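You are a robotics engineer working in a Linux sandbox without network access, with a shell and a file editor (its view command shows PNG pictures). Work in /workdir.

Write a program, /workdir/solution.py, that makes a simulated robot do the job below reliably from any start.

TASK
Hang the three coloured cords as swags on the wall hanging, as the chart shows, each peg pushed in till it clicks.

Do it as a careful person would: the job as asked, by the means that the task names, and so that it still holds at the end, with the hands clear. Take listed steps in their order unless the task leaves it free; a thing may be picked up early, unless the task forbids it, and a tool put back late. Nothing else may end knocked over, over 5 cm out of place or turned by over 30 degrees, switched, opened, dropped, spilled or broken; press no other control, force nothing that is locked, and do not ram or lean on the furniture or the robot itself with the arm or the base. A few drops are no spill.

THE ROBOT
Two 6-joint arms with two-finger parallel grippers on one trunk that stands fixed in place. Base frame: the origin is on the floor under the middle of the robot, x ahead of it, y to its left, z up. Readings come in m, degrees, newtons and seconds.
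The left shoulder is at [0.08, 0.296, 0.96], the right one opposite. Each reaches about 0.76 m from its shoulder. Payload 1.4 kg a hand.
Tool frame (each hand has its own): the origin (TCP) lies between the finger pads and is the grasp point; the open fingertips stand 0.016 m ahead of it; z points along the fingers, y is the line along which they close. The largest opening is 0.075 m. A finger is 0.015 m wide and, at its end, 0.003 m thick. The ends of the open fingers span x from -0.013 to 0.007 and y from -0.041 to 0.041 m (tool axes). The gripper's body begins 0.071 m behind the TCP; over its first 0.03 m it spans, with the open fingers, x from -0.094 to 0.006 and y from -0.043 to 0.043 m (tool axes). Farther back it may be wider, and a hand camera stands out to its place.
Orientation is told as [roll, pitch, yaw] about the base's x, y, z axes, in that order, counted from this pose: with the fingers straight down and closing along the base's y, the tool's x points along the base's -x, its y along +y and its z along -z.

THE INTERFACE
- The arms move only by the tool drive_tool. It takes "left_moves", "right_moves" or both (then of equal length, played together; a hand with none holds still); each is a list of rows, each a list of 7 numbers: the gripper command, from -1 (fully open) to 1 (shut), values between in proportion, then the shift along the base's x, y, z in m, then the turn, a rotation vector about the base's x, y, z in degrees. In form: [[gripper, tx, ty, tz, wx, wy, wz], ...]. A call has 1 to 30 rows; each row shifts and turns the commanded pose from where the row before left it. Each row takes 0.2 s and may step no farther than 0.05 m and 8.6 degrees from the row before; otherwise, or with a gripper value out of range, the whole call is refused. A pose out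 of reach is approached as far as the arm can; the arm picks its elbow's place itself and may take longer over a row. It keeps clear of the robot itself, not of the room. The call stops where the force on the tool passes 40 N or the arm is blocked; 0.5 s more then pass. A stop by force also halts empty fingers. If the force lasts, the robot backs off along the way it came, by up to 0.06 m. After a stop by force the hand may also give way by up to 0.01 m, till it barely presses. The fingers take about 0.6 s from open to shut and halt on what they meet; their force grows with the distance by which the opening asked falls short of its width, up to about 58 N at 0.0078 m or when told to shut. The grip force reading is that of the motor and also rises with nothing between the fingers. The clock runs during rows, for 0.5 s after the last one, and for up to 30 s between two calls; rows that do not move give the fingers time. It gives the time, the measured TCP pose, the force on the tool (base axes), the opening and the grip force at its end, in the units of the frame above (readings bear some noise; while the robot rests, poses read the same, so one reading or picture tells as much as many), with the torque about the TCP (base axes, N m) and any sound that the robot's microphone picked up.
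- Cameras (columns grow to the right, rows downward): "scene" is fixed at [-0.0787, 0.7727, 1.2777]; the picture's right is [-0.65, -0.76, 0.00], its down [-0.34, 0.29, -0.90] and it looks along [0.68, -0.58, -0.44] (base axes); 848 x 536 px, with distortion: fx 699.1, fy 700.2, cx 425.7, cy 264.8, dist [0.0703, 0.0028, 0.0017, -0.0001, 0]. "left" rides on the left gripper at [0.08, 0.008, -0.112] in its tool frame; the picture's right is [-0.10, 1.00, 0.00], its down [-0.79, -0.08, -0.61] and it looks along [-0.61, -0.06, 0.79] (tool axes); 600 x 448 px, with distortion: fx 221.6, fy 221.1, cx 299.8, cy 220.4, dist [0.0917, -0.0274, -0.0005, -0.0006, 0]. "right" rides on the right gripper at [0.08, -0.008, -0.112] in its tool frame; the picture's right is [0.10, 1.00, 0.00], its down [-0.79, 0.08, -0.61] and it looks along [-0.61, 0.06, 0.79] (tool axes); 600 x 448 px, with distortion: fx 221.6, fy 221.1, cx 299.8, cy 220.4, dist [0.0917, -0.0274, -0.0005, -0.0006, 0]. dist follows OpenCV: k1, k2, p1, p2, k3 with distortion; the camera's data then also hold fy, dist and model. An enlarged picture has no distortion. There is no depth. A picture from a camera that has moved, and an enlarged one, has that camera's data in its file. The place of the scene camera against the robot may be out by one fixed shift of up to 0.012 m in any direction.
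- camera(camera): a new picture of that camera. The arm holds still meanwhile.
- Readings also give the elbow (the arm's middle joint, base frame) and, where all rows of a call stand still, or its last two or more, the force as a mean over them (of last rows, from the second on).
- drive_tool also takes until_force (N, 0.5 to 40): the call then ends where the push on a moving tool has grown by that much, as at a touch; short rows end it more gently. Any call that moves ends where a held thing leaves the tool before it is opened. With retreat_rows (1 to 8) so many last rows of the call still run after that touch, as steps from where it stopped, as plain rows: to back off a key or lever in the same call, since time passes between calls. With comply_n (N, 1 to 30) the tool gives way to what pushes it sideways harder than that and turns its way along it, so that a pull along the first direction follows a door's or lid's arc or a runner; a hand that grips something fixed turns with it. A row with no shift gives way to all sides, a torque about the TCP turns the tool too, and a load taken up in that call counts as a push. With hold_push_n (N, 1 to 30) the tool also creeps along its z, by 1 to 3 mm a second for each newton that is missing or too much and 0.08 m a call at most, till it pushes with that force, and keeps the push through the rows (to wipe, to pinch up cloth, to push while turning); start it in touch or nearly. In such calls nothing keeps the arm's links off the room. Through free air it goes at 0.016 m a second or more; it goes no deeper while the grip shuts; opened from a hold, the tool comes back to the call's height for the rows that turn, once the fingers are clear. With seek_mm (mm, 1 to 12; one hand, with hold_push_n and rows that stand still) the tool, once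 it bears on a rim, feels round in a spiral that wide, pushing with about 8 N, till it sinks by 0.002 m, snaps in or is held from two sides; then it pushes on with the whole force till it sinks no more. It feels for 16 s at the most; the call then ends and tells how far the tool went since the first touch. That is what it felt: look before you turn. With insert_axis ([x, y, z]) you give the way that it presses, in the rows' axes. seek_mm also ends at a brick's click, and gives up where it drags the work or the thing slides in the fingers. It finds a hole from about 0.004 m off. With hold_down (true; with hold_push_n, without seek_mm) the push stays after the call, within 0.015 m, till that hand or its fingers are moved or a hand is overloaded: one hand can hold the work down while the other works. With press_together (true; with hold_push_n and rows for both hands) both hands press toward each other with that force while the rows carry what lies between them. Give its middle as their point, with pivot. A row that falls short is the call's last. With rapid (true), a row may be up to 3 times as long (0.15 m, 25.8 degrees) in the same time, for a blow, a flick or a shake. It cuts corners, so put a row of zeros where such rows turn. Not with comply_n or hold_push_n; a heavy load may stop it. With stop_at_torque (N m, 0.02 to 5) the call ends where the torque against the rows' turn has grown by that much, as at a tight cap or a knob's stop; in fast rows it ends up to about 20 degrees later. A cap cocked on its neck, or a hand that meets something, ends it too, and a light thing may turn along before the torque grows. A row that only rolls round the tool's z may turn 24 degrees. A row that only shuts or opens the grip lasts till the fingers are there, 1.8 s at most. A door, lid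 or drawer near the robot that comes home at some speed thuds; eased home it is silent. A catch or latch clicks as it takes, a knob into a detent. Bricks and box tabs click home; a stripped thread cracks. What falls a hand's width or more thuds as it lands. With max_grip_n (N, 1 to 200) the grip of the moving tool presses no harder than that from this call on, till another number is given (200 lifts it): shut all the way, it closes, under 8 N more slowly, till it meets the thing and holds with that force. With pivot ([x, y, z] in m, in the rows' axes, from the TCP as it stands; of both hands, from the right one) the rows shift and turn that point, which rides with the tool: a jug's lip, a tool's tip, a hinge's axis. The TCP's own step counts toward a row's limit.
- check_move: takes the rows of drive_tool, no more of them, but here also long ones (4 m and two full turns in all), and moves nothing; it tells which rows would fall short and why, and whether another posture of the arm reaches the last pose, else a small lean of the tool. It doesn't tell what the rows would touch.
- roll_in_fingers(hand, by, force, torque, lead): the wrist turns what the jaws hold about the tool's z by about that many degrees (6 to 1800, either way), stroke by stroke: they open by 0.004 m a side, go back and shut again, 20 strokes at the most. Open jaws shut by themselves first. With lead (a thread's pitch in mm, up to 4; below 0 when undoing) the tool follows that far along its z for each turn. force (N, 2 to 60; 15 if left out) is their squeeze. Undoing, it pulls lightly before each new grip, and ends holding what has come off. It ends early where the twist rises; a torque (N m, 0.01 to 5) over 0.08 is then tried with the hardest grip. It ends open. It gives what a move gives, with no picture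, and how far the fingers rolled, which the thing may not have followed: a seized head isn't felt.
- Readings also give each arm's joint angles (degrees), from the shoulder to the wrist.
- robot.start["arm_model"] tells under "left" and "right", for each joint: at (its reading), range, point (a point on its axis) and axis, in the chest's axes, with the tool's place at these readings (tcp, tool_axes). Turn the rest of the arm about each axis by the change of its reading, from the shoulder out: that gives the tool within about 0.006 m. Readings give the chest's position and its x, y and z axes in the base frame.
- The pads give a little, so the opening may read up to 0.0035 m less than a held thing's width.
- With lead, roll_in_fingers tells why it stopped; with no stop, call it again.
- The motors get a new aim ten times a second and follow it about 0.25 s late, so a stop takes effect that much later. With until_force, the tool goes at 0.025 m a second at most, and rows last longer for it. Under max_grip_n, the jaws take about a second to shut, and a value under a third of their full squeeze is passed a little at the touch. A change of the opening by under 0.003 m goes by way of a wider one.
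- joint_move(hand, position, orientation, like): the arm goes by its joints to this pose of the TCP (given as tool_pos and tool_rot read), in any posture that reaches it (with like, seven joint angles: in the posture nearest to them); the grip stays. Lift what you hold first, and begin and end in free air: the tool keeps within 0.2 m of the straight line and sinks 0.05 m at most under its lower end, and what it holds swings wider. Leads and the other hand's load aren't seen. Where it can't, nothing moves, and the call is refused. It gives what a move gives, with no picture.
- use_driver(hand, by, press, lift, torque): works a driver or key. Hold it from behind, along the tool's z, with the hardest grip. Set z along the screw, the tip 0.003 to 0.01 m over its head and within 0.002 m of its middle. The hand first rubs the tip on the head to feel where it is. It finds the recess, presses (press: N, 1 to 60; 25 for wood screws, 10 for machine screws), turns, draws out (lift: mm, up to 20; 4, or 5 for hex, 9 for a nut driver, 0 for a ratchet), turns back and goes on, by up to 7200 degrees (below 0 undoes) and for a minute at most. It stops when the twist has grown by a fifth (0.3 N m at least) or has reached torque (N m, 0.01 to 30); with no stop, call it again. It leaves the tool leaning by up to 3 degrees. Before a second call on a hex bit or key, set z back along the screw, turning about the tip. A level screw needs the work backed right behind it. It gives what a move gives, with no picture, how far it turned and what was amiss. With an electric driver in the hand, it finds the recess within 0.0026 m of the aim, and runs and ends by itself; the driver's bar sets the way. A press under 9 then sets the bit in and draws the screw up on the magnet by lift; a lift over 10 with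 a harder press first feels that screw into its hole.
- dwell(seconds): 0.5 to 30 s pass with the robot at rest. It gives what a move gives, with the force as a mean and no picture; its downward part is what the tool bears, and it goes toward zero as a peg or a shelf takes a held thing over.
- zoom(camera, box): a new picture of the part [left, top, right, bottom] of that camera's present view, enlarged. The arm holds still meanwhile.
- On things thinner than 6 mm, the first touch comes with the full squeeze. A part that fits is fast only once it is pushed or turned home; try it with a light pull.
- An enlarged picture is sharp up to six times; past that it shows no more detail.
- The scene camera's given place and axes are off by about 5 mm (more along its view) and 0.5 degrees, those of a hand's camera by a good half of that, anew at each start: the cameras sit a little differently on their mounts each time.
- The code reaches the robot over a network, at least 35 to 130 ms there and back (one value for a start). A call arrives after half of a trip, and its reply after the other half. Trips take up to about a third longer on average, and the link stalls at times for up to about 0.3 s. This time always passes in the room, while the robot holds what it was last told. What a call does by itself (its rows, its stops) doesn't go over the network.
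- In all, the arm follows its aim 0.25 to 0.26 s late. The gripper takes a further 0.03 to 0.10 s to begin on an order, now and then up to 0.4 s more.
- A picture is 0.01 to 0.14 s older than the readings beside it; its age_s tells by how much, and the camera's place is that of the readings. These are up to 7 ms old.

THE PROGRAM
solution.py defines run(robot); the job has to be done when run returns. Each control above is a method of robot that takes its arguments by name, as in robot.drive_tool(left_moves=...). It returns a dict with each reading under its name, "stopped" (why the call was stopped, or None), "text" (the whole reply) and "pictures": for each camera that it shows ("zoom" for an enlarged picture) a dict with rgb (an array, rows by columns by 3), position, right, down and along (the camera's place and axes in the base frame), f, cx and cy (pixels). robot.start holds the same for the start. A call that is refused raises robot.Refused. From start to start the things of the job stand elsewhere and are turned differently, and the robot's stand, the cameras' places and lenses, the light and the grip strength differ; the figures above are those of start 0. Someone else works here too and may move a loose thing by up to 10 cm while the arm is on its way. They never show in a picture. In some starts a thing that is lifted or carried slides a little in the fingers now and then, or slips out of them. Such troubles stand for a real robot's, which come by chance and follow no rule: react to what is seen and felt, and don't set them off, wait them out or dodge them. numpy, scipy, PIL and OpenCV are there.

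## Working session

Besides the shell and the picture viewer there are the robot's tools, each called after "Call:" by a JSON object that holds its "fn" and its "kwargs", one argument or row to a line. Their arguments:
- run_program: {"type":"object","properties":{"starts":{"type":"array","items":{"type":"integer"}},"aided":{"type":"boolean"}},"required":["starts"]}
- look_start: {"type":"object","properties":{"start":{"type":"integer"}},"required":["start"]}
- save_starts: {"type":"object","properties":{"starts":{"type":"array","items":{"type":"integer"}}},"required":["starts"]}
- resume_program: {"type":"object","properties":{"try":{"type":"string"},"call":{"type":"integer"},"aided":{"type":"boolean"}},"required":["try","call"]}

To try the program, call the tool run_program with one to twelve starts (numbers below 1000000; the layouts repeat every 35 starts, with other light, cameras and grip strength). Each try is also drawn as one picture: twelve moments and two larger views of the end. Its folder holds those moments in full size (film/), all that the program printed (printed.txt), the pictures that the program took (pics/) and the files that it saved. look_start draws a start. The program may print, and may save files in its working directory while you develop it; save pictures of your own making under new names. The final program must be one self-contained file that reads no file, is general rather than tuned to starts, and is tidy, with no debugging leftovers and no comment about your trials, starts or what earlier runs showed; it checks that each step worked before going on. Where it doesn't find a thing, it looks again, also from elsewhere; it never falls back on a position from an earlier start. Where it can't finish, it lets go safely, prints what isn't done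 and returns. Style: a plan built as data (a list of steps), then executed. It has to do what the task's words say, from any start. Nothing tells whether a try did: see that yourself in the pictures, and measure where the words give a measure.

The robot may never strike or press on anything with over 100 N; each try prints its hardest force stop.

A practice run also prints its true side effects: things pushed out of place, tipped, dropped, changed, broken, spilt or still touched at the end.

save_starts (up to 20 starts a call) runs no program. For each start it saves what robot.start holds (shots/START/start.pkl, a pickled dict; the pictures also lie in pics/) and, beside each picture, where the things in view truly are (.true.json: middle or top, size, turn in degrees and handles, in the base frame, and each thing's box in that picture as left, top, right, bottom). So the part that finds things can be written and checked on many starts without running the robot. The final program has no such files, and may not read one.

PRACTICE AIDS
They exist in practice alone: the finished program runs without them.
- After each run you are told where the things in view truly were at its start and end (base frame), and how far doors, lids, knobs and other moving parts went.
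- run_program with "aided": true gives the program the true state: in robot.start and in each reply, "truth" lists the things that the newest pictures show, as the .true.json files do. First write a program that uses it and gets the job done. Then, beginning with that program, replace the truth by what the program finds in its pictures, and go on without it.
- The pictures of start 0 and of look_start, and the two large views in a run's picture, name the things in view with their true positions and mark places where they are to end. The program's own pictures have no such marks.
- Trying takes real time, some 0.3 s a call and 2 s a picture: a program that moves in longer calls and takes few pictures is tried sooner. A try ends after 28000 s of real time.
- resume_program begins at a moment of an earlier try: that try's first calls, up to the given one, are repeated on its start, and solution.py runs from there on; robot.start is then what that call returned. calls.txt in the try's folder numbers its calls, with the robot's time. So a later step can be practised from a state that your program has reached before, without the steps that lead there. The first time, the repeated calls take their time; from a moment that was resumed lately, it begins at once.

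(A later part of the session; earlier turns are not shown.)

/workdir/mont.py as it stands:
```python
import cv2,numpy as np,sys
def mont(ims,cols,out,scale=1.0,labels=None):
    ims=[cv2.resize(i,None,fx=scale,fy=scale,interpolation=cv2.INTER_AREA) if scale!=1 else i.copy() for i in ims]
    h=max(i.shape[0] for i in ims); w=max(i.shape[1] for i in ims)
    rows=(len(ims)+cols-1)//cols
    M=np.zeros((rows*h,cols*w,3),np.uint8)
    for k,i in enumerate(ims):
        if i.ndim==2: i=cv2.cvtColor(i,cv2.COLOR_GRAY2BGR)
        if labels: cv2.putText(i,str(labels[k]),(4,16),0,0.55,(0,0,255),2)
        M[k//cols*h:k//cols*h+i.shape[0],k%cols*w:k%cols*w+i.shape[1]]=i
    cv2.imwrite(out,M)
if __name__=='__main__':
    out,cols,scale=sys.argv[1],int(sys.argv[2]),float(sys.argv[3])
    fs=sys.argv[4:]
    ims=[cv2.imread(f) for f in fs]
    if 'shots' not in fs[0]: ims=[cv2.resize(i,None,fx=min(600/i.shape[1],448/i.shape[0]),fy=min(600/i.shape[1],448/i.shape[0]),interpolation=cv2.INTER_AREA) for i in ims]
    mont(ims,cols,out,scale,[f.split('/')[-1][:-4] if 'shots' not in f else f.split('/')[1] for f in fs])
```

```bash
cd /workdir && cat src/g_arm.py src/h_bench.py
```

```text
# ---------------------------------------------------------------- arms

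FINGERS_DOWN = np.diag([-1.0, 1.0, -1.0])
FULL_OPENING, OPEN, NARROW, AJAR = 0.075, 0.042, 0.034, 0.031
SHOULDER_BEAM = ((-0.15, -0.405, 0.81), (0.16, 0.405, 0.865))

# Balls (x, y, z, radius in tool axes) that cover the half-open fingers, the gripper, the wrist and the camera.
HAND_BALLS = 1e-3 * np.array(
    [(x, side * y, z, r) for side in (1, -1) for x, y, z, r in (
        (0, 23, 8, 7), (-12, 26, -20, 13), (-14, 32, -52, 18),
        (-50, 28, -58, 18), (-20, 26, -85, 24), (-72, 26, -85, 24))]
    + [(-44, 0, -125, 33), (-44, 0, -175, 50), (30, 0, -135, 15), (89, 0, -123, 22)])


class Setback(Exception):
    """A step did not work out."""


def hand_axes(yaw, pitch):
    """The tool's axes with its camera behind it and its fingers leaning forward by `pitch`."""
    return turn(yaw * UP) @ turn([0, -pitch, 0]) @ FINGERS_DOWN


class Chain:
    """The kinematics of one arm."""

    def __init__(self, model, chest):
        self.moving = [i for i, axis in enumerate(model["axis"]) if length(axis) > 0.5]
        self.rest = np.radians(model["at"])[self.moving]
        self.low, self.high = np.radians(model["range"])[self.moving].T
        self.points = chest.world(model["point"])[self.moving]
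        self.axes = unit(np.array(model["axis"])[self.moving] @ chest.R.T)
        self.tool = chest @ Pose(model["tcp"], squared_up(np.transpose(model["tool_axes"])))
        self.span = length(np.diff(self.points[1:4], axis=0)).sum()

    def state(self, joints):
        """The tool's pose, the Jacobian and a point on each joint."""
        R, t, points, axes = np.eye(3), np.zeros(3), [], []
        for point, axis, angle in zip(self.points, self.axes, joints - self.rest):
            points.append(R @ point + t)
            axes.append(R @ axis)
            spin = cv2.Rodrigues(axis * angle)[0]
            R, t = R @ spin, t + R @ (point - spin @ point)
        pose = Pose(t, R) @ self.tool
        return pose, np.hstack([np.cross(axes, pose.p - points), axes]).T, np.array(points)

    def pose(self, joints):
        return self.state(joints)[0]

    def solve(self, pose, seed=None, spare=0.0):
        """Joint angles for the pose, or None. `spare` is reach that has to be left over."""
        if seed is None:
            seed = np.array([0, 35, 85, 40, 90, 0]) * DEG
            seed[0] = self.axes[0, 2] * heading(pose.world([-0.044, 0, -0.166]) - self.points[0])
        joints, room = seed, 8 * spare
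        for _ in range(40):
            now, jacobian, points = self.state(joints)
            miss = now.step_to(pose)
            if np.abs(miss).max() < 2e-5:
                return joints if length(points[3] - points[1]) < self.span - spare else None
            step = np.linalg.solve(jacobian.T @ jacobian + 1e-5 * np.eye(6), jacobian.T @ miss)
            joints = np.clip(joints + step * min(1, 0.5 / np.abs(step).max()), self.low + room, self.high - room)
        return None


class Arm:
    """One arm with its gripper and camera.

    `joints` and `aim` are read and commanded joint angles; adding `bias` gives the true ones.
    """
    STIFFNESS = np.array([80.0, 80, 80, 11, 11, 11])

    def __init__(self, robot, side):
        start = robot.start
        self.robot, self.side = robot, side
        self.outward = 1 if side == "left" else -1
        self.chain = Chain(start["arm_model"][side], Pose(start["chest position"], np.transpose(start["chest axes"])))
        self.bias = np.zeros(6)
        self.clicks = 0
        self.calibrated = False
        self.held = None
        self._read(start)
        self.aim = self.joints.copy()
        self.opening = self.width
        self.lens = View(start["pictures"][side])
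        self.given_mount = self.chain.pose(self.joints).inverse() @ self.lens.camera
        self.mount = self.given_mount

    @property
    def pose(self):
        return self.chain.pose(self.joints + self.bias)

    def _read(self, reply):
        self.joints = np.radians(reply[self.side + "_joint angles"])[self.chain.moving]
        axes = Rotation.from_euler("xyz", reply[self.side + "_tool_rot"], degrees=True).as_matrix() @ FINGERS_DOWN
        self._read_pose(Pose(reply[self.side + "_tool_pos"], axes))
        self.width = reply[self.side + "_gripper_width"]
        self.force = np.array(reply[self.side + "_force"])
        heard = " ".join(line for line in reply["text"].lower().splitlines() if line.startswith("heard"))
        self.clicks += "snap" in heard or "click" in heard

    def _read_pose(self, pose):
        finer = self.chain.solve(pose, self.joints)
        if finer is not None and np.abs(finer - self.joints).max() < 3 * DEG:
            self.joints = finer

    def joints_for(self, pose, seed=None):
        true = self.chain.solve(pose, self.joints + self.bias if seed is None else seed + self.bias)
        if true is None:
            true = self.chain.solve(pose)
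        if true is None:
            raise Setback(f"the {self.side} arm cannot reach {np.round(pose.p, 2)}")
        return true - self.bias

    def strain(self, *poses, spare=0.006, girth=0.05):
        """How near the poses bring the wrist to its limits (0 to 1), or None if one cannot be taken.

        The hand has to stay clear of the trunk and the other shoulder, and `girth` from its upper arm's axis.
        """
        worst = 0.0
        for pose in poses:
            if length(pose.world([-0.044, 0, -0.166]) - self.chain.points[1]) > self.chain.span + 0.1:
                return None
            joints = self.chain.solve(pose, spare=spare)
            if joints is None:
                return None
            as_read, _, (foot, shoulder, elbow, *_) = self.chain.state(joints - self.bias)
            own = np.r_[np.linspace(foot, shoulder, 3), np.linspace(shoulder, elbow, 8)]
            balls = as_read.world(HAND_BALLS[:, :3])
            gaps = (length(balls[:, None] - own).min(1) - girth, gap_to_box(balls, SHOULDER_BEAM) - 0.015,
                    length(balls[:, :2] - foot[:2] * [1, -1]) - 0.12)
            if (np.array(gaps) < HAND_BALLS[:, 3]).any():
                return None
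            share = np.abs(2 * joints - self.chain.high - self.chain.low) / (self.chain.high - self.chain.low)
            worst = max(worst, share[4:].max())
        return worst

    def reaches(self, *poses, spare=0.006):
        return self.strain(*poses, spare=spare) is not None

    def bearing(self, point):
        return heading(point - self.chain.points[0])

    def stance(self, bearing, height=0.1, pitch=40 * DEG):
        """A pose high above the table, close to the shoulder."""
        return Pose(Pose.level(self.chain.points[0], bearing).world([0.29, 0, height]), hand_axes(bearing, pitch))

    def drawn_in(self, pose):
        """The nearest pose of that height in easy reach, toward or away from the shoulder."""
        inward = -turn(self.bearing(pose.p) * UP)[:, 0]
        for by in sorted(np.arange(-0.12, 0.3, 0.02), key=abs):
            if self.reaches(pose.shifted(by * inward), spare=0.012):
                return pose.shifted(by * inward)
        raise Setback(f"the {self.side} arm finds no way past {np.round(pose.p, 2)}")

    def send(self, aims, **options):
        """Plays joint aims, one a row. Returns why the robot stopped early, or None."""
        rows, last = [], self.chain.pose(self.aim)
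        grip = float(np.clip(1 - 2 * self.opening / FULL_OPENING, -1, 1))
        for aim in aims:
            pose = self.chain.pose(aim)
            step = last.step_to(pose)
            parts = int(max(length(step[:3]) / 0.049, length(step[3:]) / (8.4 * DEG))) + 1
            rows += [[grip, *(step[:3] / parts).tolist(), *(step[3:] / parts / DEG).tolist()]] * parts
            last = pose
        for first in range(0, len(rows), 30):
            reply = self.robot.drive_tool(**{self.side + "_moves": rows[first:first + 30]}, **options)
            self._read(reply)
            if reply["stopped"] or "out of reach" in reply["text"]:
                self.aim = self.joints.copy()
                return reply["stopped"]
        self.aim = np.array(aims[-1])
        return None

    def play(self, aims):
        stopped = self.send(aims)
        if stopped:
            raise Setback(stopped)

    def plan_glide(self, poses, speed=0.2):
        """Joint aims, one a row, along straight lines through the poses."""
        way = [self.chain.pose(self.aim + self.bias), *poses]
        steps = [a.step_to(b) for a, b in zip(way, way[1:])]
        rows = np.array([max(length(s[:3]), 0.29 * length(s[3:])) / (0.2 * speed) for s in steps]) + 1e-6
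        ends = np.cumsum(rows)
        aims = [self.aim]
        for at in np.linspace(0, ends[-1], int(np.ceil(ends[-1])) + 1)[1:]:
            leg = min(int(np.searchsorted(ends, at)), len(steps) - 1)
            aims.append(self.joints_for(way[leg].nudged(steps[leg] * (1 - (ends[leg] - at) / rows[leg])), aims[-1]))
            if np.abs(aims[-1] - aims[-2]).max() > 45 * DEG:
                raise Setback(f"the {self.side} arm cannot follow that way")
        return aims[1:]

    def glide(self, *poses, speed=0.2, easing=2):
        """Goes through the poses, easing in and out over so many rows."""
        aims = self.plan_glide(poses, speed)
        aims = np.array([self.aim] * (easing - 1) + aims + aims[-1:] * easing)
        self.play([aims[i:i + easing].mean(0) for i in range(len(aims) - easing + 1)])
        if length(self.pose.p - poses[-1].p) > 0.025:
            note("short", self.pose.p - poses[-1].p, np.degrees(self.joints) / 1000, np.degrees(self.aim) / 1000, self.force / 1000)
            self.send([self.joints.copy()] * 2)
            raise Setback(f"the {self.side} arm fell short of {np.round(poses[-1].p, 2)}")

    def land(self, pose):
        """Comes down to a pose at the table, slowly at the end, where something may touch."""
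        near = pose.shifted(0.012 * UP)
        self.glide(near.shifted(max(0, self.pose.p[2] - near.p[2]) * UP), near, speed=0.1)
        self.glide(pose, speed=0.015)

    def nudge(self, shift):
        aim = self.joints_for(self.chain.pose(self.aim + self.bias).shifted(shift))
        self.play([(self.aim + aim) / 2, aim, aim])

    def settle(self, pose, rounds=2):
        """Works against the joints' friction till the tool is in place."""
        for _ in range(rounds):
            if length(pose.p - self.pose.p) > 0.0015:
                self.nudge(0.6 * np.clip(pose.p - self.pose.p, -0.006, 0.006))

    def press(self, pose, point, force, wiggle=0.0):
        """Aims the soft joints so that a point of the tool, held at that pose, pushes with just that force.

        A wiggle is a torque that circles round the push, which frees a pin that binds.
        """
        goal = self.joints_for(pose)
        yielding = self.chain.state(goal + self.bias)[1] / self.STIFFNESS
        aim = goal + np.r_[force, np.cross(pose.R @ point, force)] @ yielding
        _, left, up = wiggle * axes_along(force).T @ yielding[3:]
        circle = [aim + left, aim + up, aim - left, aim - up, aim + left] if wiggle else []
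        return self.send([*np.linspace(self.aim, aim, 4)[1:], *circle, aim])

    def set_opening(self, opening):
        self.opening = opening
        self.send([self.aim])

    def look(self, at, zoom):
        """An enlarged picture of the hand's camera, as near as may be around that place."""
        self.lens.camera = self.pose @ self.mount
        half = self.lens.size / 2 / zoom
        middle = np.clip(self.lens.project(at), half, self.lens.size - half)
        box = np.rint(np.r_[middle - half, middle + half]).astype(int).tolist()
        view = View(self.robot.zoom(camera=self.side, box=box)["pictures"]["zoom"])
        self._read_pose(Pose(view.camera.p, view.camera.R) @ self.given_mount.inverse())
        view.camera = self.pose @ self.mount
        return view
# ---------------------------------------------------------------- what is known of the workplace

# A peg that lies on the table, how far its pin points down, poses along its cord in the peg's own axes,
# and whether the cord leads off to its left (1) or to its right (-1).
Sighting = namedtuple("Sighting", "peg dip trail bend")


class Bench:
    """Finds the hanging and the pegs, and moves the hands among them."""
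    SAFE_HEIGHT = 0.125
    # Places to look for a cord, in the hanging's axes, and how steeply to look down at each.
    LOOKOUTS = ((-0.02, 0.31, 54), (0.05, -0.31, 52), (-0.08, 0.0, 58), (0.12, 0.26, 70), (-0.1, 0.33, 64),
                (-0.08, -0.3, 64), (0.18, -0.28, 66), (0.14, 0.0, 72), (0.03, -0.5, 56), (0.24, -0.33, 45))

    def __init__(self, robot):
        self.robot = robot
        self.arms = {side: Arm(robot, side) for side in ("left", "right")}
        self.stand = None
        self.stand_views = []
        self.seated = {}
        self.hints = {}

    def hole(self, number):
        return self.stand @ Pose(HOLES[number - 1])

    def on_table(self, x, y):
        return self.stand.world([x, y, TABLE + PEG.RADIUS])

    # ---- moving

    def clearance(self, *poses, swags=False):
        """The least gap between the hand at those poses and the hanging with its pegs."""
        boxes = [((0, -BAR_END, TABLE), (BAR_DEPTH, BAR_END, BAR_TOP)),
                 ((0, -FOOT_END, TABLE), (FOOT_DEPTH, FOOT_END, FOOT_TOP))]
        for y in (HOLES[number - 1, 1] for number in self.seated):
            boxes.append(((-0.11, y - 0.06, TABLE), (0, y + 0.06, 0.01)) if swags
                         else ((-0.045, y - 0.011, -0.011), (0, y + 0.011, 0.011)))
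        balls = np.array([self.stand.local(pose.world(HAND_BALLS[:, :3])) for pose in poses])
        return min((gap_to_box(balls, box) - HAND_BALLS[:, 3]).min() for box in boxes)

    def gap_to_swags(self, *poses):
        """The least gap between the hand at those poses and the cords that hang; below 0 it bends them."""
        balls = np.array([self.stand.local(pose.world(HAND_BALLS[:, :3])) for pose in poses])
        angles, gaps = np.linspace(0, np.pi, 24), [np.inf]
        for a, b in combinations(self.seated, 2):
            if self.seated[a] == self.seated[b]:
                middle, half = (HOLES[a - 1, 1] + HOLES[b - 1, 1]) / 2, abs(a - b) * HOLE_PITCH / 2
                swag = np.column_stack([-0.032 - (0.042 + half / 2) * np.sin(angles), middle + half * np.cos(angles),
                                        -0.025 * np.sin(angles)])
                gaps.append((length(balls[:, :, None] - swag).min(2) - HAND_BALLS[:, 3]).min())
        return min(gaps)

    def raised(self, arm, pose, height):
        return arm.drawn_in(pose.shifted(max(0, self.stand.p[2] + height - pose.p[2]) * UP))

    def travel(self, arm, pose):
        """Takes an empty hand to the pose, over the top of the hanging unless the way is free."""
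        for other in self.arms.values():
            if other is not arm:
                self.park(other)
        self._fly(arm, pose)

    def _fly(self, arm, pose):
        now = arm.pose
        if self.stand is None or self.clearance(*now.line_to(pose, 12)[1:], swags=True) > 0.02:
            way = [pose]
        else:
            way = [self.raised(arm, now, self.SAFE_HEIGHT), self.raised(arm, pose, self.SAFE_HEIGHT), pose]
        try:
            arm.plan_glide(way)
        except Setback:
            middle = arm.stance(arm.bearing((now.p + pose.p) / 2), pitch=20 * DEG)
            way = [middle, pose] if self.stand is None else [
                self.raised(arm, now, self.SAFE_HEIGHT), middle, self.raised(arm, pose, self.SAFE_HEIGHT), pose]
        arm.glide(*way)

    def park(self, arm):
        pose = arm.stance(arm.outward * 40 * DEG, 0.13, 20 * DEG)
        if length(arm.pose.p - pose.p) > 0.05:
            self._fly(arm, pose)

    def vantage(self, arm, at, distance, slope, yaws):
        """A pose from which the hand's camera has a free view of that place, or None."""
        for yaw, farther, above_fingers in product(yaws, (1, 1.2, 0.85), (26, 16)):
            axes = hand_axes(yaw, (52 + above_fingers) * DEG - slope)
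            eye = at + farther * distance * (turn(yaw * UP) @ [-np.cos(slope), 0, np.sin(slope)])
            pose = Pose(eye - axes @ arm.mount.p, axes)
            if arm.reaches(pose, spare=0.015) and (self.stand is None or self.clearance(pose, swags=True) > 0.025):
                return pose
        return None

    # ---- the hanging

    def face_stand(self, arm, stand, aside=0.0, slope=36 * DEG):
        """Looks at the row of holes from the front, or as near to it as the arm gets."""
        yaw = stand.yaw + aside
        toward = np.clip(wrapped(arm.bearing(stand.p) - yaw), -40 * DEG, 40 * DEG)
        pose = (self.vantage(arm, stand.p, 0.29, slope, (yaw, yaw + toward / 2, yaw + toward))
                or self.vantage(arm, stand.p, 0.29, 55 * DEG, (yaw, yaw + toward / 2, yaw + toward)))
        if pose is None:
            return None
        arm.opening = OPEN
        self.travel(arm, pose)
        return arm.look(stand.p - 0.02 * UP, 1.35)

    def find_stand(self):
        for outward, arm, pitch in product((-15, 30, -50, 5, 65, -30), self.arms.values(), (38, 12)):
            self.travel(arm, arm.stance(arm.outward * outward * DEG, 0.09, pitch * DEG))
            view = arm.look(arm.pose.world([0.03, 0, 0.02]), 1.4)
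            for _ in range(4):
                stand, count = find_hole_row(view) if view else (None, 0)
                if count == len(HOLES):
                    self.stand = Pose.level(stand.p, stand.yaw)
                    self.note_stand(arm, view, stand)
                    return
                view = self.face_stand(arm, stand) if count else None
        raise Setback("the wall hanging is not to be seen")

    def note_stand(self, arm, view, guess):
        """Fits the hanging in a view, then all joint biases and its place to all views so far."""
        stand, holes = fit_stand(view, guess)
        if len(holes) < 6:
            return False
        self.stand_views.append((arm, arm.joints.copy(), view.camera.inverse() @ stand))
        arms, before = list(self.arms.values()), self.stand
        usual = np.array([1, 1, 1, 2, 2, 2]) * DEG

        def unpack(z):
            level = Pose.level(before.p + 0.01 * z[12:15], before.yaw + DEG * z[15])
            return dict(zip(arms, z[:12].reshape(2, 6) * usual)), level

        def misses(z):
            biases, level = unpack(z)
            gaps = [level.step_to(one.chain.pose(joints + biases[one]) @ one.mount @ seen)
                    for one, joints, seen in self.stand_views]
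            return np.r_[(np.array(gaps) / np.repeat([0.0025, 0.5 * DEG], 3)).ravel(), z[:12]]

        biases, self.stand = unpack(least_squares(misses, np.zeros(16), loss="soft_l1", f_scale=2, max_nfev=15).x)
        for one in arms:
            one.bias = biases[one]
        return True

    def calibrate(self, side):
        """Learns where the camera sits on that hand, and how far the arm's readings are off."""
        arm, good, fingers_found = self.arms[side], 0, 0.0
        for aside, slope in ((0, 36), (22, 48), (-22, 28), (-10, 52), (12, 30), (0, 44)):
            view = self.face_stand(arm, self.stand, aside * DEG, slope * DEG)
            if view is not None:
                row, count = find_hole_row(view)
                if count == len(HOLES) or good:
                    good += self.note_stand(arm, view, row if count == len(HOLES) else self.stand)
            if good == 3:
                break
        if not good:
            return
        for y in sorted((0.1, -0.1, 0.28, -0.28), key=lambda y: length(self.on_table(0, y) - arm.pose.p)):
            place = self.stand.world([-0.13, y, 0.0])
            pose = Pose(place, hand_axes(arm.bearing(place), 5 * DEG))
            pose = pose if arm.reaches(pose, spare=0.015) else arm.drawn_in(pose.shifted(0.1 * UP))
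            self.travel(arm, pose)
            view = arm.look(arm.pose.p, 4)
            tool, found = fit_fingers(view, arm.pose, arm.width)
            if found > max(fingers_found, 0.5):
                arm.mount, fingers_found = tool.inverse() @ view.camera, found
            if found > 0.65:
                break
        arm.calibrated = True

    # ---- the pegs

    def examine(self, view, guess, colour, slack=0.006, yaws=(0,)):
        """The pose of a peg near the guess, or None. Its cord has to be of the colour, if one is given.

        A stiff cord may hold the peg's rear up. `yaws` are turns of the guess to try as well, in degrees.
        """
        away, best = guess.p - view.camera.p, (None, PEG_QUALITY)
        for yaw, dip in product(yaws, (0, 18)):
            head = Pose.level(guess.world(PEG.HEAD), guess.yaw + yaw * DEG).turned(dip=dip * DEG)
            doubt = spread(axes_along(away), (0.03 * length(away), slack, slack), head.R, np.array([14, 5, 10]) * DEG)
            best = max(best, PEG.fit(view, head @ Pose(-PEG.HEAD), doubt), key=lambda fit: fit[1])
            if best[1] > CLEAR_QUALITY:
                break
        return best[0] if best[0] and colour in (None, self.colour_behind(view, best[0])) else None

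    @staticmethod
    def colour_behind(view, peg):
        return cord_colour(view, peg.world([(PEG.REAR - x, y, 0) for x in np.arange(0.003, 0.012, 0.001)
                                            for y in (-0.0015, 0, 0.0015)]))

    def is_loose(self, view, pose):
        """Whether what shows at that place is something else than a peg in its hole."""
        sight = unit(pose.p - view.camera.p)
        heads = [self.hole(number).world([-0.015, 0, 0]) for number in self.seated]
        return all(length(np.cross(head - view.camera.p, sight)) > 0.016 for head in heads)

    def survey(self, colour, at, slope):
        """The loose pegs of a colour that a hand's camera finds around that place."""
        arms = sorted(self.arms.values(), key=lambda arm: (not arm.calibrated, length(arm.pose.p - at) / 3
                                                           + length(arm.chain.points[0] - at)))
        for arm, steeper in product(arms, (0, 12, 24, -12)):
            pose = self.vantage(arm, at, 0.37, min(slope + steeper * DEG, 82 * DEG), (arm.bearing(at),))
            if pose is not None:
                break
        else:
            return []
        arm.opening = OPEN
        self.travel(arm, pose)
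        table = TableMap(arm.look(at, 1.7), at, 0.3)
        likely = [(hue, guess) for hue, guess in table.likely_pegs() if self.is_loose(table.view, guess)]
        for hue, guess in likely[:4]:
            self.hints.setdefault(hue, guess.p)
        pegs = []
        for rank, guess in enumerate([guess for hue, guess in likely if hue == colour][:4]):
            if len(pegs) < self.loose_count(colour):
                yaws = sorted(range(-160, 161, 40), key=abs) if rank < 2 else (0,)
                peg = self.examine(arm.look(guess.p, 6), guess, colour, 0.007, yaws)
                if peg and self.is_loose(table.view, peg) and all(length(peg.p - other.p) > 0.015 for other in pegs):
                    pegs.append(peg)
        return [self.sighting(table, peg, pegs) for peg in pegs]

    @staticmethod
    def sighting(table, peg, both):
        level = Pose.level(peg.p, peg.yaw)
        mapped = Pose(table.view.at_height(table.view.project(peg.p), table.corner[2]), level.R)
        trail = [mapped.inverse() @ spot for spot in table.follow_cord(mapped)]
        aside = sum(spot.p[1] for spot in trail) + 10 * sum(level.local(one.p)[1] for one in both)
        return Sighting(level, peg.dip, trail, 1 if aside > 0 else -1)

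    def loose_count(self, colour):
        return 2 - list(self.seated.values()).count(colour)

    def search(self, colour):
        """The loose pegs of a colour, looked for from one place after another."""
        lookouts = [(self.on_table(x, y), slope * DEG) for x, y, slope in self.LOOKOUTS]
        if colour in self.hints:
            hint = self.on_table(*self.stand.local(self.hints[colour])[:2])
            lookouts = [(hint, 56 * DEG)] + sorted(lookouts, key=lambda lookout: length(lookout[0] - hint))
        for at, slope in lookouts:
            found = self.survey(colour, at, slope)
            if found:
                self.hints[colour] = np.mean([seen.peg.world([-0.03, 0.06 * seen.bend, 0]) for seen in found], axis=0)
                middle = self.on_table(*self.stand.local(self.hints[colour])[:2])
                if len(found) < self.loose_count(colour) or length(middle - at) > 0.14:
                    return max(self.survey(colour, middle, 60 * DEG), found, key=len)
                return found
        raise Setback(f"no loose {colour} peg is to be seen")
```

```bash
cd /workdir && cat stub_full.py brief.sh res.sh stub_resume.py; ls runs/033_start45 | head -30; tail -60 runs/033_start45/printed.txt | cut -c1-200
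```

```text
import sys; sys.path.insert(0,'/workdir')
import lib, traceback
from spy import *
def run(robot):
    robot=Spy(robot); hook(lib,robot)
    try: lib.run(robot)
    except Exception: log('!! CRASH',traceback.format_exc()); print('CRASH')
#!/bin/bash
# brief.sh run [pattern]
sed -n '/=====/,$p' runs/$1/log.txt | grep -E "${2:-way|shift|feed|push|!!|Setback|pinch}" | grep -v "heard: snap'\]" | sed 's/, / /g; s/^ *//' | cut -c1-${3:-170}
#!/bin/bash
sed "s#@STATE@#$1/state_$2.pkl#; s#@STEPS@#${3:-1}#" /workdir/stub_resume.py > /workdir/solution.py
import sys; sys.path.insert(0,'/workdir')
import lib, traceback
from spy import *
STATE,STEPS='@STATE@',@STEPS@
def run(robot):
    robot=Spy(robot); hook(lib,robot)
    class U(pickle.Unpickler):
        def persistent_load(self,i): return robot
    try:
        bench,name,staged=U(open('/workdir/runs/'+STATE,'rb')).load()
        B=lib.Bench; lib.Bench=lambda r:bench; job=lib.Job(robot); lib.Bench=B; job.staged=staged
        plan=lib.build_plan(job); i=[s.name for s in plan].index(name)
        for s in plan[i:i+STEPS]: print(s.name,lib.carry_out(job,s))
    except Exception: log('!! CRASH',traceback.format_exc()); print('CRASH')
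calls.txt
film
film.png
log.txt
pics
printed.txt
solution.py
state_168.pkl
state_212.pkl
state_24.pkl
state_246.pkl
state_282.pkl
state_316.pkl
state_418.pkl
state_62.pkl
state_95.pkl
views
finish the yellow cord: the peg does not show between the fingers
finish the yellow cord: no loose yellow peg is to be seen
finish the yellow cord: no loose yellow peg is to be seen
finish the yellow cord: no loose yellow peg is to be seen
check the swags: no loose yellow peg is to be seen
check the swags: no loose yellow peg is to be seen
Not done: the yellow peg is not in hole 2
```

```bash
cd /workdir && sed -n '/===== finish the yellow/,$p' runs/033_start45/log.txt | head -70 | cut -c1-190; cat spy.py
```

```text
"""development only: logs"""
import numpy as np, builtins, pickle, os, time
np.set_printoptions(precision=4,suppress=True,linewidth=200)
_f=open('log.txt','a')
def log(*a): builtins.print(*a,file=_f,flush=True)
def mm(v): return np.round(np.asarray(v)*1000,1).tolist()
def dg(v): return np.round(np.degrees(v),1).tolist()
class Spy:
    def __init__(s,r): s.r=r; s.start=r.start; s.Refused=r.Refused; s.n=0; s.truth=r.start.get('truth',[]); s.clock=0
    def __getattr__(s,k):
        def f(**a):
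            s.n+=1; r=getattr(s.r,k)(**a); s.clock=r.get('clock',s.clock)
            if k in('zoom','camera'): s.truth=r.get('truth',[])
            else:
                ex=[l for l in r['text'].split('\n') if not l.startswith(('left_','right_','chest','clock','left joints','right joints','stops so far'))]
                if ex: log('   !!',s.n,k,ex)
            return r
        return f
    def pegs(s,c): return [(t['centre'],t['yaw']+90,t['tilt']) for t in s.truth if t['name']==c+' cord peg']
def hook(lib,robot):
    """wrap the library's functions so that each logs, and keep the views"""
    os.makedirs('views',exist_ok=True); t0=time.time()
    def P(p): return None if p is None else (mm(p.p),dg([p.yaw,np.arcsin(p.R[2,0])]))
    def wrap(owner,name,after):
        f=getattr(owner,name)
        def g(*a,**k):
            r=f(*a,**k)
            try: after(r,*a,**k)
            except Exception as e: log('hook error',name,repr(e))
            return r
        setattr(owner,name,g)
    calls=[]
    def keep(kind,v,*a):
        calls.append((kind,getattr(v,'n',0),a)); pickle.dump(calls,open('views/calls.pkl','wb'))
    def look(v,arm,at,zoom):
        import cv2
        v.n=robot.n; cv2.imwrite(f'views/{v.n:03d}.png',v.rgb[:,:,::-1].astype(np.uint8))
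        pickle.dump(dict(p=v.camera.p,R=v.camera.R,f=v.f,c=v.centre,truth=robot.truth,side=arm.side,zoom=zoom,at=at),open(f'views/{v.n:03d}.pkl','wb'))
    wrap(lib.Arm,'look',look)
    wrap(lib,'find_hole_row',lambda r,v:(log(v.n,'row',r[1],P(r[0])),keep('row',v,r)))
    wrap(lib,'fit_stand',lambda r,v,p,*a,**k:(log(v.n,'stand',r[0] and (mm(p.local(r[0].p)),dg(lib.turn_between(p.R,r[0].R)@p.R)),''.join(map(str,r[1]))),keep('stand',v,r,p)))
    wrap(lib,'fit_fingers',lambda r,v,t,w:(log(v.n,'fingers',mm(t.local(r[0].p)),round(r[1],2)),keep('fingers',v,r,t,w)))
    def fit(r,s,v,p,d,held=False):
        T=[t for t in robot.truth if 'peg' in t['name']]; e=''
        if T: t=min(T,key=lambda t:np.linalg.norm(t['centre']-r[0].p)); e=('truth',t['name'][0],mm(r[0].p-t['centre']),t['yaw']+90,t['tilt'])
        (log if held or r[1]>0.4 else lambda *a:0)(v.n,'held' if held else 'peg',P(r[0]),'moved',mm(p.local(r[0].p)),dg(lib.turn_between(p.R,r[0].R)@p.R),'q',round(r[1],2),lib.Bench.colour_behind(v,r[0]),*e); keep('peg',v,r,p,d,held)
    wrap(lib.PegShape,'fit',fit)
    wrap(lib.TableMap,'likely_pegs',lambda r,t:(log(t.view.n,'likely',[((c or '-')[0],*np.rint(p.p[:2]*1000).astype(int).tolist()) for c,p in r]),keep('likely',t.view,r,t.corner,len(t.brown))))
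    wrap(lib.Bench,'calibrate',lambda r,b,side:log('calibrated',side,b.arms[side].calibrated,dg(b.arms[side].bias),P(b.stand),'t',robot.clock,round(time.time()-t0)))
    lib.note=lambda *a:log('  ',robot.n,f'{robot.clock:.0f}s',*[mm(x) if isinstance(x,np.ndarray) else x for x in a])
    lib.print=lambda *a:(log('   !! PRINT',robot.n,*a),builtins.print(str(a[0])[:110]))
    co=lib.carry_out
    def dump(j,s):
        class P_(pickle.Pickler):
            def persistent_id(self,o): return 'robot' if o is robot else None
        if 'cord' in s.name or 'check' in s.name:
            if not os.path.exists(f'state_{robot.n}.pkl'):
              with open(f'state_{robot.n}.pkl','wb') as f: P_(f).dump((j.bench,s.name,j.staged))
    lib.carry_out=lambda j,s:(log('=====' if 'end of' in s.name else '--',s.name,robot.n),dump(j,s),co(j,s))[2]
    return wrap
```

```bash
cd /workdir && sed -n '/-- finish the yellow/,$p' runs/033_start45/log.txt | head -70 | cut -c1-190
```

```text
-- finish the yellow cord 316
   316 479s move over 6 2 15
318 peg ([357.0, 343.7, 824.0], [43.9, 0.3]) moved [-0.3, 1.2, 0.6] [0.5, -0.4, -0.2] q 0.77 yellow truth y [-2.0, -7.3, -1.0] 45.0 90
   320 484s at the waiting peg [-12.3, 1.2, 0.6] [-0.9, 0.1, 0.4]
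321 peg ([357.0, 343.0, 824.0], [43.8, 0.3]) moved [-0.5, -0.5, -0.0] [0.6, -0.3, -0.3] q 0.78 yellow truth y [-2.0, -8.0, -1.0] 45.0 90
   323 488s at the waiting peg [-12.8, 0.7, 0.5] [-0.9, 0.5, 0.6]
324 peg ([357.3, 343.1, 823.8], [43.8, 0.2]) moved [0.3, -0.1, -0.1] [0.7, -0.2, -0.4] q 0.69 yellow truth y [-1.7, -7.9, -1.2] 45.0 90
   327 491s at the waiting peg [-12.5, 0.6, 0.4] [-0.0, 0.7, 0.9]
   329 494s pull 3 [10.5, -0.5, -0.3]
   330 495s pull 3 [9.5, -0.4, -0.5]
   331 496s pull 5 [-20.1, 10.0, -9.2]
336 held ([215.5, 450.5, 809.5], [42.7, 0.4]) moved [-2.2, 0.0, 1.4] [-0.3, -0.3, -1.4] q 0.44 None truth y [-2.5, -5.5, 2.5] 44.0 90
336 held ([223.2, 457.3, 812.6], [41.8, 25.0]) moved [8.0, -0.4, 4.4] [-0.9, -24.9, -2.4] q 0.34 None truth y [5.2, 1.3, 5.6] 44.0 90
   !! PRINT 336 finish the yellow cord: the peg does not show between the fingers
340 likely [('o', 219, 404), ('o', 183, 553), ('g', 353, 381), ('o', 267, 464), ('o', 235, 496), ('o', 193, 452), ('o', 319, 406), ('o', 424, 466), ('o', 255, 603)]
342 likely [('o', 229, 397), ('y', 471, 260), ('o', 189, 550), ('g', 346, 389), ('o', 185, 487), ('o', 289, 387), ('o', 319, 410), ('o', 218, 570), ('g', 390, 347), ('y', 567, 637)]
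346 likely [('o', 523, 701), ('o', 491, 728), ('o', 437, 685), ('o', 496, 802), ('y', 565, 799), ('o', 707, 557), ('g', 726, 554), ('g', 594, 670), ('y', 677, 611), ('g', 657, 643)]
350 likely []
352 likely []
354 likely []
356 likely [('o', 466, 665)]
358 likely [('o', 804, 77), ('o', 878, 90), ('o', 854, 107)]
360 likely []
362 likely []
364 likely [('o', 892, 83)]
   !! PRINT 364 finish the yellow cord: no loose yellow peg is to be seen
366 likely [('o', 219, 404), ('o', 182, 554), ('g', 353, 381), ('o', 193, 450), ('y', 473, 255), ('o', 215, 516), ('o', 419, 470), ('o', 322, 406), ('o', 244, 485), ('o', 418, 309), ('o', 25
369 likely [('o', 227, 395), ('y', 471, 260), ('o', 186, 551), ('g', 346, 387), ('g', 525, 255), ('o', 319, 409), ('g', 390, 346), ('y', 567, 637), ('o', 218, 571)]
373 likely [('o', 523, 703), ('o', 491, 729), ('o', 438, 685), ('o', 494, 802), ('o', 565, 790), ('g', 726, 557), ('y', 707, 560), ('y', 678, 614)]
377 likely [('o', 210, 468)]
379 likely []
381 likely []
383 likely [('y', 465, 668)]
386 likely [('o', 801, 76), ('o', 878, 92), ('o', 852, 107)]
388 likely []
390 likely []
392 likely [('o', 892, 83)]
   !! PRINT 392 finish the yellow cord: no loose yellow peg is to be seen
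394 likely [('o', 228, 395), ('o', 182, 552), ('o', 264, 463), ('g', 352, 381), ('o', 233, 494), ('o', 223, 560), ('o', 192, 452), ('y', 471, 254), ('o', 320, 407)]
397 likely [('o', 229, 396), ('y', 471, 260), ('o', 191, 549), ('g', 346, 389), ('g', 523, 255), ('o', 280, 385), ('o', 319, 410), ('o', 185, 474), ('o', 218, 569), ('g', 389, 347), ('y', 56
401 likely [('o', 523, 702), ('o', 490, 729), ('o', 437, 685), ('o', 563, 790), ('o', 495, 802), ('g', 726, 556), ('y', 706, 559), ('o', 675, 614), ('g', 561, 640)]
404 likely []
406 likely []
408 likely []
410 likely [('o', 465, 669)]
412 likely [('o', 878, 90), ('o', 805, 75), ('o', 853, 107)]
414 likely []
416 likely []
418 likely [('o', 891, 84)]
   !! PRINT 418 finish the yellow cord: no loose yellow peg is to be seen
-- check the swags 418
   421 642s likeness (0.7, 0.28)
   422 642s likeness (0.69, 0.25)
   423 642s likeness (0.77, 0.03)
   424 642s likeness (0.78, 0.12)
   425 642s likeness (0.64, 0.12)
427 likely [('o', 228, 395), ('o', 183, 554), ('g', 352, 381), ('o', 233, 496), ('o', 224, 560), ('o', 192, 452), ('o', 319, 407), ('o', 420, 469)]
429 likely [('o', 227, 397), ('y', 471, 261), ('o', 188, 550), ('g', 346, 389), ('g', 523, 256), ('o', 289, 387), ('o', 319, 410), ('o', 185, 474), ('g', 390, 347), ('o', 218, 570), ('y', 56
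433 likely [('o', 523, 702), ('o', 491, 728), ('o', 438, 685), ('o', 565, 790), ('o', 495, 802), ('g', 726, 555), ('o', 707, 560), ('o', 676, 614), ('g', 658, 643)]
435 likely [('o', 261, 496)]
437 likely []
439 likely []
441 likely [('o', 465, 668)]
443 likely [('o', 878, 92), ('o', 803, 77), ('o', 853, 107)]
445 likely []
447 likely []
449 likely [('o', 891, 84)]
   !! PRINT 449 check the swags: no loose yellow peg is to be seen
   452 681s likeness (0.73, 0.28)
   453 681s likeness (0.72, 0.12)
```

```bash
cd /workdir && python3 mont.py v/a.png 2 1.0 runs/033_start45/views/336.png runs/033_start45/views/340.png; cat src/d_peg.py src/c_view.py
```

```text
# ---------------------------------------------------------------- pegs

class PegShape:
    """A peg's eight-sided head and its pin. x runs along the pin, from the peg's middle."""
    RINGS = ((-0.024, 0.0055), (-0.019, 0.0105), (0.005, 0.0105), (0.008, 0.0077))
    REAR, SHOULDER, TIP = -0.024, 0.008, 0.024
    HEAD = np.array([-0.007, 0.0, 0.0])
    RADIUS, PIN_RADIUS = 0.0105, 0.003

    def __init__(self):
        angles = (np.arange(8) + 0.5) * np.pi / 4
        around = np.column_stack([0 * angles, np.cos(angles), np.sin(angles)]) / np.cos(np.pi / 8)
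        corner = np.array([around * r + [x, 0, 0] for x, r in self.RINGS])
        beside = np.roll(corner, -1, axis=1)
        facet = unit(np.cross(beside[:-1] - corner[:-1], corner[1:] - corner[:-1]))
        end = np.tile([1.0, 0, 0], (1, 8, 1))
        facet = np.concatenate([-end, facet, end])
        edges = [(corner[i, k], beside[i, k], facet[i, k], facet[i + 1, k]) for i in range(4) for k in range(8)]
        edges += [(corner[i, k], corner[i + 1, k], facet[i + 1, k], facet[i + 1, k - 1])
                  for i in range(3) for k in range(8)]
        self.sparse, self.dense = (self._dotted(edges, gap) for gap in (0.0035, 0.001))

    @staticmethod
    def _dotted(edges, gap):
        dots = []
        for a, b, one, other in edges:
            count = max(1, round(length(b - a) / gap))
            dots += [(a + (b - a) * (i + 0.7) / (count + 0.4), unit(b - a), one, other) for i in range(count)]
        return [np.array(column) for column in zip(*dots)]

    def seen_from(self, eyes, dots, held):
        """For eyes in the peg's axes: edge points, directions, which show, and which are outline."""
        points, tangents, one, other = dots
        faces = [eyes @ n.T - (points * n).sum(1) > 0.03 * length(eyes)[:, None] for n in (one, other)]
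        shown, outline = faces[0] | faces[1], faces[0] ^ faces[1]
        shown &= (points[:, 0] > self.REAR + 1e-4) | outline | (points[:, 2] > 0.001)
        if held:
            shown &= (np.abs(points[:, 1]) < 0.0099) | (points[:, 2] > 0.003) | (points[:, 0] < -0.017)
        count = len(eyes)
        side = unit(np.cross([1.0, 0, 0], eyes))[:, None] * self.PIN_RADIUS
        spots = np.outer(np.linspace(self.SHOULDER + 0.002, self.TIP - 0.003, len(points) // 36), [1, 0, 0])
        pin = np.concatenate([spots + side, spots - side], axis=1)
        hidden_to = self.RINGS[2][0] - 0.011 * eyes[:, :1] / length(eyes[:, 1:])[:, None]
        return (np.concatenate([np.broadcast_to(points, (count,) + points.shape), pin], axis=1),
                np.concatenate([tangents, np.tile([1.0, 0, 0], (pin.shape[1], 1))]),
                np.concatenate([shown, pin[..., 0] > hidden_to], axis=1),
                np.concatenate([outline & shown, np.zeros(pin.shape[:2], bool)], axis=1))

    def match(self, view, places, turns, slack, held):
        """For many poses: the share of edges found within `slack` pixels, and the outline's contrast."""
        eyes = np.einsum("nji,nj->ni", turns, view.camera.p - places)
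        points, tangents, shown, outline = self.seen_from(eyes, self.sparse, held)
        used = shown.any(0)
        points, tangents, shown, outline = points[:, used], tangents[used], shown[:, used], outline[:, used]
        back = turns.transpose(0, 2, 1)
        world = points @ back + places[:, None]
        uv = view.project(world)
        along = view.project(world + 1e-3 * tangents @ back) - uv
        weight = shown * length(along)
        found = (weight / (1 + (view.gap_to_edge(uv, along) / slack) ** 2)).sum(1) / (weight.sum(1) + 1e-9)
        outward = uv - view.project(turns @ self.HEAD + places)[:, None]
        step = sample(view.brown, uv - 0.15 * outward) - sample(view.brown, uv + 0.15 * outward)
        return found, (step * weight * outline).sum(1) / ((weight * outline).sum(1) + 1e-9)

    def fit(self, view, prior, doubt, held=False):
        """The peg's pose near a guess, and how well the picture bears it out (0 to 1)."""
        rng = np.random.default_rng(0)
        millimetre = view.scale_at(prior.p) * 1e-3

        def merit(z, slack_mm):
            steps = z @ doubt.T
            found, contrast = self.match(view, prior.p + steps[:, :3], turn(steps[:, 3:]) @ prior.R,
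                                         max(1.2, slack_mm * millimetre), held)
            return found + (0.1 if held else 0.3 * min(1, slack_mm)) * contrast - 0.004 * (z ** 2).sum(1)

        z = 1.2 * rng.standard_normal((1500, 6))
        z = z[np.argsort(-merit(z, 1.8))[:16]]
        for slack_mm, kept in ((1.8, 16), (1.5, 16), (1.2, 12), (1.0, 12), (0.8, 10), (0.6, 8), (0.5, 6), (0.4, 5)):
            sight = axes_along(prior.p - view.camera.p)
            stride = slack_mm * spread(sight, (4e-3, 6e-4, 6e-4), prior.R, (4 * DEG, 2.5 * DEG, 2.5 * DEG))
            jumps = np.clip(rng.standard_normal((len(z), 36, 6)) @ np.linalg.solve(doubt, stride).T, -0.8, 0.8)
            jumps[:, 0] = 0
            tried = z[:, None] + jumps
            merits = merit(tried.reshape(-1, 6), slack_mm).reshape(len(z), -1)
            z = tried[np.arange(len(z)), merits.argmax(1)][np.argsort(-merits.max(1))[:kept]]
        poses = [self.polish(view, prior.nudged(doubt @ one), prior, doubt, held) for one in z]
        z = np.array([np.linalg.solve(doubt, prior.step_to(pose)) for pose in poses])
        best = poses[int(np.argmax(merit(z, 0.2)))]
        return best, self.quality(view, best, held)

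    def polish(self, view, pose, prior, doubt, held):
        def edges_of(now):
            points, tangents, shown, _ = self.seen_from(now.local(view.camera.p)[None], self.dense, held)
            return points[0, shown[0]], tangents[shown[0]]

        wide = max(2.5, 1e-3 * view.scale_at(pose.p))
        return settle_on_edges(view, pose, prior, doubt, edges_of, (wide, wide, max(2, wide / 2), 2.5, 2))

    def quality(self, view, pose, held=False):
        slack = max(1.2, 2e-4 * view.scale_at(pose.p))
        return float(self.match(view, pose.p[None], pose.R[None], slack, held)[0][0])


PEG = PegShape()
PEG_QUALITY, CLEAR_QUALITY = 0.45, 0.62


def cord_colour(view, points):
    """The colour of the cord that runs through these places."""
    pixels = sample(view.soft, view.project(points)).reshape(-1, 3)
    chroma = np.ptp(pixels, axis=1)
    r, g, b = np.median(pixels[chroma >= np.median(chroma)], axis=0)
    hue = (r - g) / (max(r, g) - min(r, b) + 1e-6)
    if g + 8 < 1.12 * (b + 8):
        return None
    return "orange" if hue > 0.33 else "yellow" if hue > -0.3 else "green"


class TableMap:
    """The table around a place as seen from above, at the height of a lying peg's axis."""
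    CELL = 0.00125

    def __init__(self, view, middle, radius):
        self.view, self.corner = view, middle - [radius, radius, 0]
        ticks = np.arange(0, 2 * radius, self.CELL)
        x, y = np.meshgrid(ticks, ticks)
        uv = view.project(self.corner + np.dstack([x, y, 0 * x]))
        self.shown = view.shows(uv)
        self.brown = sample(view.brown, uv) * self.shown
        tone = np.log(cv2.blur(sample(view.soft, uv), (3, 3)) + 20)
        ridge = cv2.morphologyEx(tone[..., 1] - tone[..., 2], cv2.MORPH_TOPHAT, self._disc(0.008).astype(np.uint8))
        self.ridge = (ramp(ridge, 0.06, 0.22) * self.shown).astype(np.float32)

    def _disc(self, outer, inner=-1):
        n = int(outer / self.CELL)
        away = np.hypot(*np.mgrid[-n:n + 1, -n:n + 1]) * self.CELL
        return ((away <= outer) & (away > inner)).astype(np.float32)

    def cord_at(self, points):
        return sample(self.ridge, (points - self.corner)[..., :2] / self.CELL)

    def likely_pegs(self):
        """Brown lumps with a cord leading off: (colour, rough pose), the clearest first."""
        discs = self._disc(0.0115), self._disc(0.031, 0.025)
        inside, around = (cv2.filter2D(self.brown, -1, disc / disc.sum()) for disc in discs)
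        lump = cv2.GaussianBlur(inside - around, (0, 0), 2)
        back, aside, bend = np.meshgrid(np.arange(0.002, 0.04, 0.002), (-0.005, -0.0025, 0, 0.0025, 0.005),
                                        (-26, -16, -8, 0, 8, 16, 26), indexing="ij")
        arcs = np.stack([-0.02 - back, aside + bend * back ** 2 / 2, 0 * back], -1).reshape(len(back), -1, 3)
        yaws = np.arange(0, 360, 8) * DEG
        fans = np.array([arcs @ turn(yaw * UP).T for yaw in yaws])
        cost = (15 * np.abs(aside) + 0.004 * np.abs(bend))[0].ravel()
        found = []
        for row, column in np.argwhere((lump > 0.28) & (lump == ndimage.maximum_filter(lump, 15)) & self.shown):
            head = self.corner + np.array([column, row, 0]) * self.CELL
            cord = self.cord_at(head + fans).mean(1) - cost
            way, arc = np.unravel_index(cord.argmax(), cord.shape)
            if cord.max() > 0.4:
                pose = Pose.level(head, yaws[way]) @ Pose(-PEG.HEAD)
                found.append((cord.max() * lump[row, column], cord_colour(self.view, head + fans[way, :, arc]), pose))
        return [one[1:] for one in sorted(found, key=lambda one: -one[0])]

    def follow_cord(self, peg, far=0.16, stride=0.005):
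        """Poses along the cord behind a peg, each facing the way to the peg."""
        trails = [(0.0, [Pose.level(peg.world([PEG.REAR, 0, 0]), peg.yaw)])]
        for _ in range(int(far / stride)):
            longer = {}
            for merit, trail in trails:
                for bend in np.arange(-18, 19, 6) * DEG:
                    on = Pose.level(trail[-1].p, trail[-1].yaw + bend) @ Pose([-stride, 0, 0])
                    across = on.world([(0, y, 0) for y in (-0.002, 0, 0.002)])
                    gain = merit + self.cord_at(across).mean() - 2 * bend ** 2
                    key = (*np.rint(on.p[:2] / 0.002), round(on.yaw / 0.2))
                    if key not in longer or gain > longer[key][0]:
                        longer[key] = (gain, trail + [on])
            trails = sorted(longer.values(), key=lambda one: -one[0])[:15]
        return [on for on in trails[0][1][3:] if self.cord_at(on.p[None])[0] > 0.4]
# ---------------------------------------------------------------- pictures

def sample(image, uv):
    """Bilinear values of the image at pixel places of any shape."""
    flat = np.asarray(uv, np.float32).reshape(-1, 2)
    rows = np.resize(flat, (len(flat) // 512 + 1, 512, 2))
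    got = cv2.remap(image, rows, None, cv2.INTER_LINEAR, borderMode=cv2.BORDER_REPLICATE)
    return got.reshape((-1,) + image.shape[2:])[:len(flat)].reshape(uv.shape[:-1] + image.shape[2:])


def ramp(value, low, high):
    return np.clip((value - low) / (high - low), 0, 1)


def brownness(rgb):
    """How much each pixel looks like the wood of a peg, from 0 to 1."""
    r, g, b = np.moveaxis(np.log(rgb + 8), -1, 0)
    return (ramp(r - g, 0.03, 0.16) * ramp((r - g) - 0.45 * (g - b), -0.03, 0.05)).astype(np.float32)


class View:
    """An undistorted picture and the camera that took it."""
    EDGE_BINS = 12

    def __init__(self, picture):
        self.rgb = np.asarray(picture["rgb"], np.float32)
        axes = squared_up(np.column_stack([picture[k] for k in ("right", "down", "along")]))
        self.camera = Pose(picture["position"], axes)
        self.f = picture["f"]
        self.centre = np.array([picture["cx"], picture["cy"]])
        self.size = np.array(self.rgb.shape[1::-1])
        self.soft = cv2.GaussianBlur(self.rgb, (0, 0), 1.1)
        self.tone = np.log(self.soft + 25)
        self.brown = brownness(self.soft)
        self._edge_gaps = None

    def project(self, points):
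        q = self.camera.local(points)
        return self.f * q[..., :2] / np.maximum(q[..., 2:], 1e-3) + self.centre

    def rays(self, uv):
        flat = (np.asarray(uv, float) - self.centre) / self.f
        return unit(np.concatenate([flat, np.ones_like(flat[..., :1])], -1) @ self.camera.R.T)

    def at_height(self, uv, z):
        rays = self.rays(uv)
        return self.camera.p + rays * (z - self.camera.p[2]) / np.minimum(rays[..., 2:], -1e-3)

    def shows(self, uv, margin=2):
        return np.all((uv >= margin) & (uv <= self.size - 1 - margin), axis=-1)

    def scale_at(self, point):
        """Pixels per metre at that place."""
        return self.f / max(self.camera.local(point)[2], 0.02)

    def edge_gaps(self):
        """For each direction, every pixel's distance from the nearest edge that runs that way."""
        if self._edge_gaps is None:
            gx, gy = (cv2.Sobel(self.tone, cv2.CV_32F, *d) / 8 for d in ((1, 0), (0, 1)))
            xx, xy, yy = (cv2.GaussianBlur((a * b).mean(2), (0, 0), 1.0)
                          for a, b in ((gx, gx), (gx, gy), (gy, gy)))
            angle = 0.5 * np.arctan2(2 * xy, xx - yy)
            power = np.sqrt(np.hypot(2 * xy, xx - yy))
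            grid = np.dstack(np.meshgrid(*map(np.arange, self.size)))
            across = np.dstack([np.cos(angle), np.sin(angle)])
            crest = (power >= sample(power, grid + across)) & (power >= sample(power, grid - across))
            crest &= power > max(0.009, 3.5 * np.percentile(power[power > 1e-4], 25))
            gaps = []
            for k in range(self.EDGE_BINS):
                mine = crest & (np.cos(2 * angle - 2 * np.pi * k / self.EDGE_BINS) > np.cos(36 * DEG))
                gaps.append(cv2.distanceTransform((~mine).astype(np.uint8), cv2.DIST_L2, 3))
            self._edge_gaps = np.minimum(gaps, 99)
        return self._edge_gaps

    def gap_to_edge(self, uv, along):
        """Distance in pixels from each place to an edge that runs in the given direction."""
        angle = np.arctan2(along[..., 0], -along[..., 1])
        k = np.rint(angle * self.EDGE_BINS / np.pi).astype(int) % self.EDGE_BINS
        at = np.clip(np.rint(uv), 0, self.size - 1).astype(int)
        return np.where(self.shows(uv), self.edge_gaps()[k, at[..., 1], at[..., 0]], 99)

    def snap(self, uv, normals, reach):
        """The nearest clear edge along each normal: its offset in pixels, and a weight."""
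        steps = np.arange(-reach - 1, reach + 1.01, 0.5)
        tones = sample(self.tone, uv[:, None] + steps[:, None] * normals[:, None])
        slope = length(tones[:, 2:] - tones[:, :-2]) / np.sqrt(3)
        before, here, after = slope[:, :-2], slope[:, 1:-1], slope[:, 2:]
        steps = steps[2:-2]
        clear = ramp(here, 0.008, 0.03) * (here >= before) * (here >= after)
        best = np.argmax(clear * here ** 0.3 * np.exp(-(steps / reach) ** 2), axis=1)
        before, here, after, clear = (a[np.arange(len(uv)), best] for a in (before, here, after, clear))
        fine = 0.25 * (after - before) / (2 * here - before - after + 1e-9)
        return steps[best] + np.clip(fine, -0.5, 0.5), clear


def settle_on_edges(view, pose, prior, doubt, edges_of, reaches):
    """Moves a pose till the model's edges lie on those of the picture.

    `edges_of(pose)` gives points on the visible edges and their directions, in the model's axes.
    """
    whiten = np.linalg.inv(doubt)
    for reach in reaches:
        points, tangents = edges_of(pose)
        uv = view.project(pose.world(points))
        along = unit(view.project(pose.world(points + 1e-4 * tangents)) - uv)
        normals = along[:, ::-1] * [-1, 1]
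        offset, weight = view.snap(uv, normals, reach)
        weight = weight * view.shows(uv, reach + 2)
        slopes = np.column_stack([
            ((view.project(pose.nudged(0.01 * d).world(points)) - uv) * normals).sum(1) / 0.01 for d in doubt.T])
        away = whiten @ prior.step_to(pose)
        step = np.zeros(6)
        for _ in range(4):
            w = 0.3 * weight / (1 + ((offset - slopes @ step) / (0.35 * reach)) ** 2) ** 2
            step = np.linalg.solve(slopes.T @ (w[:, None] * slopes) + np.eye(6), slopes.T @ (w * offset) - away)
        pose = pose.nudged(doubt @ step)
    return pose
```

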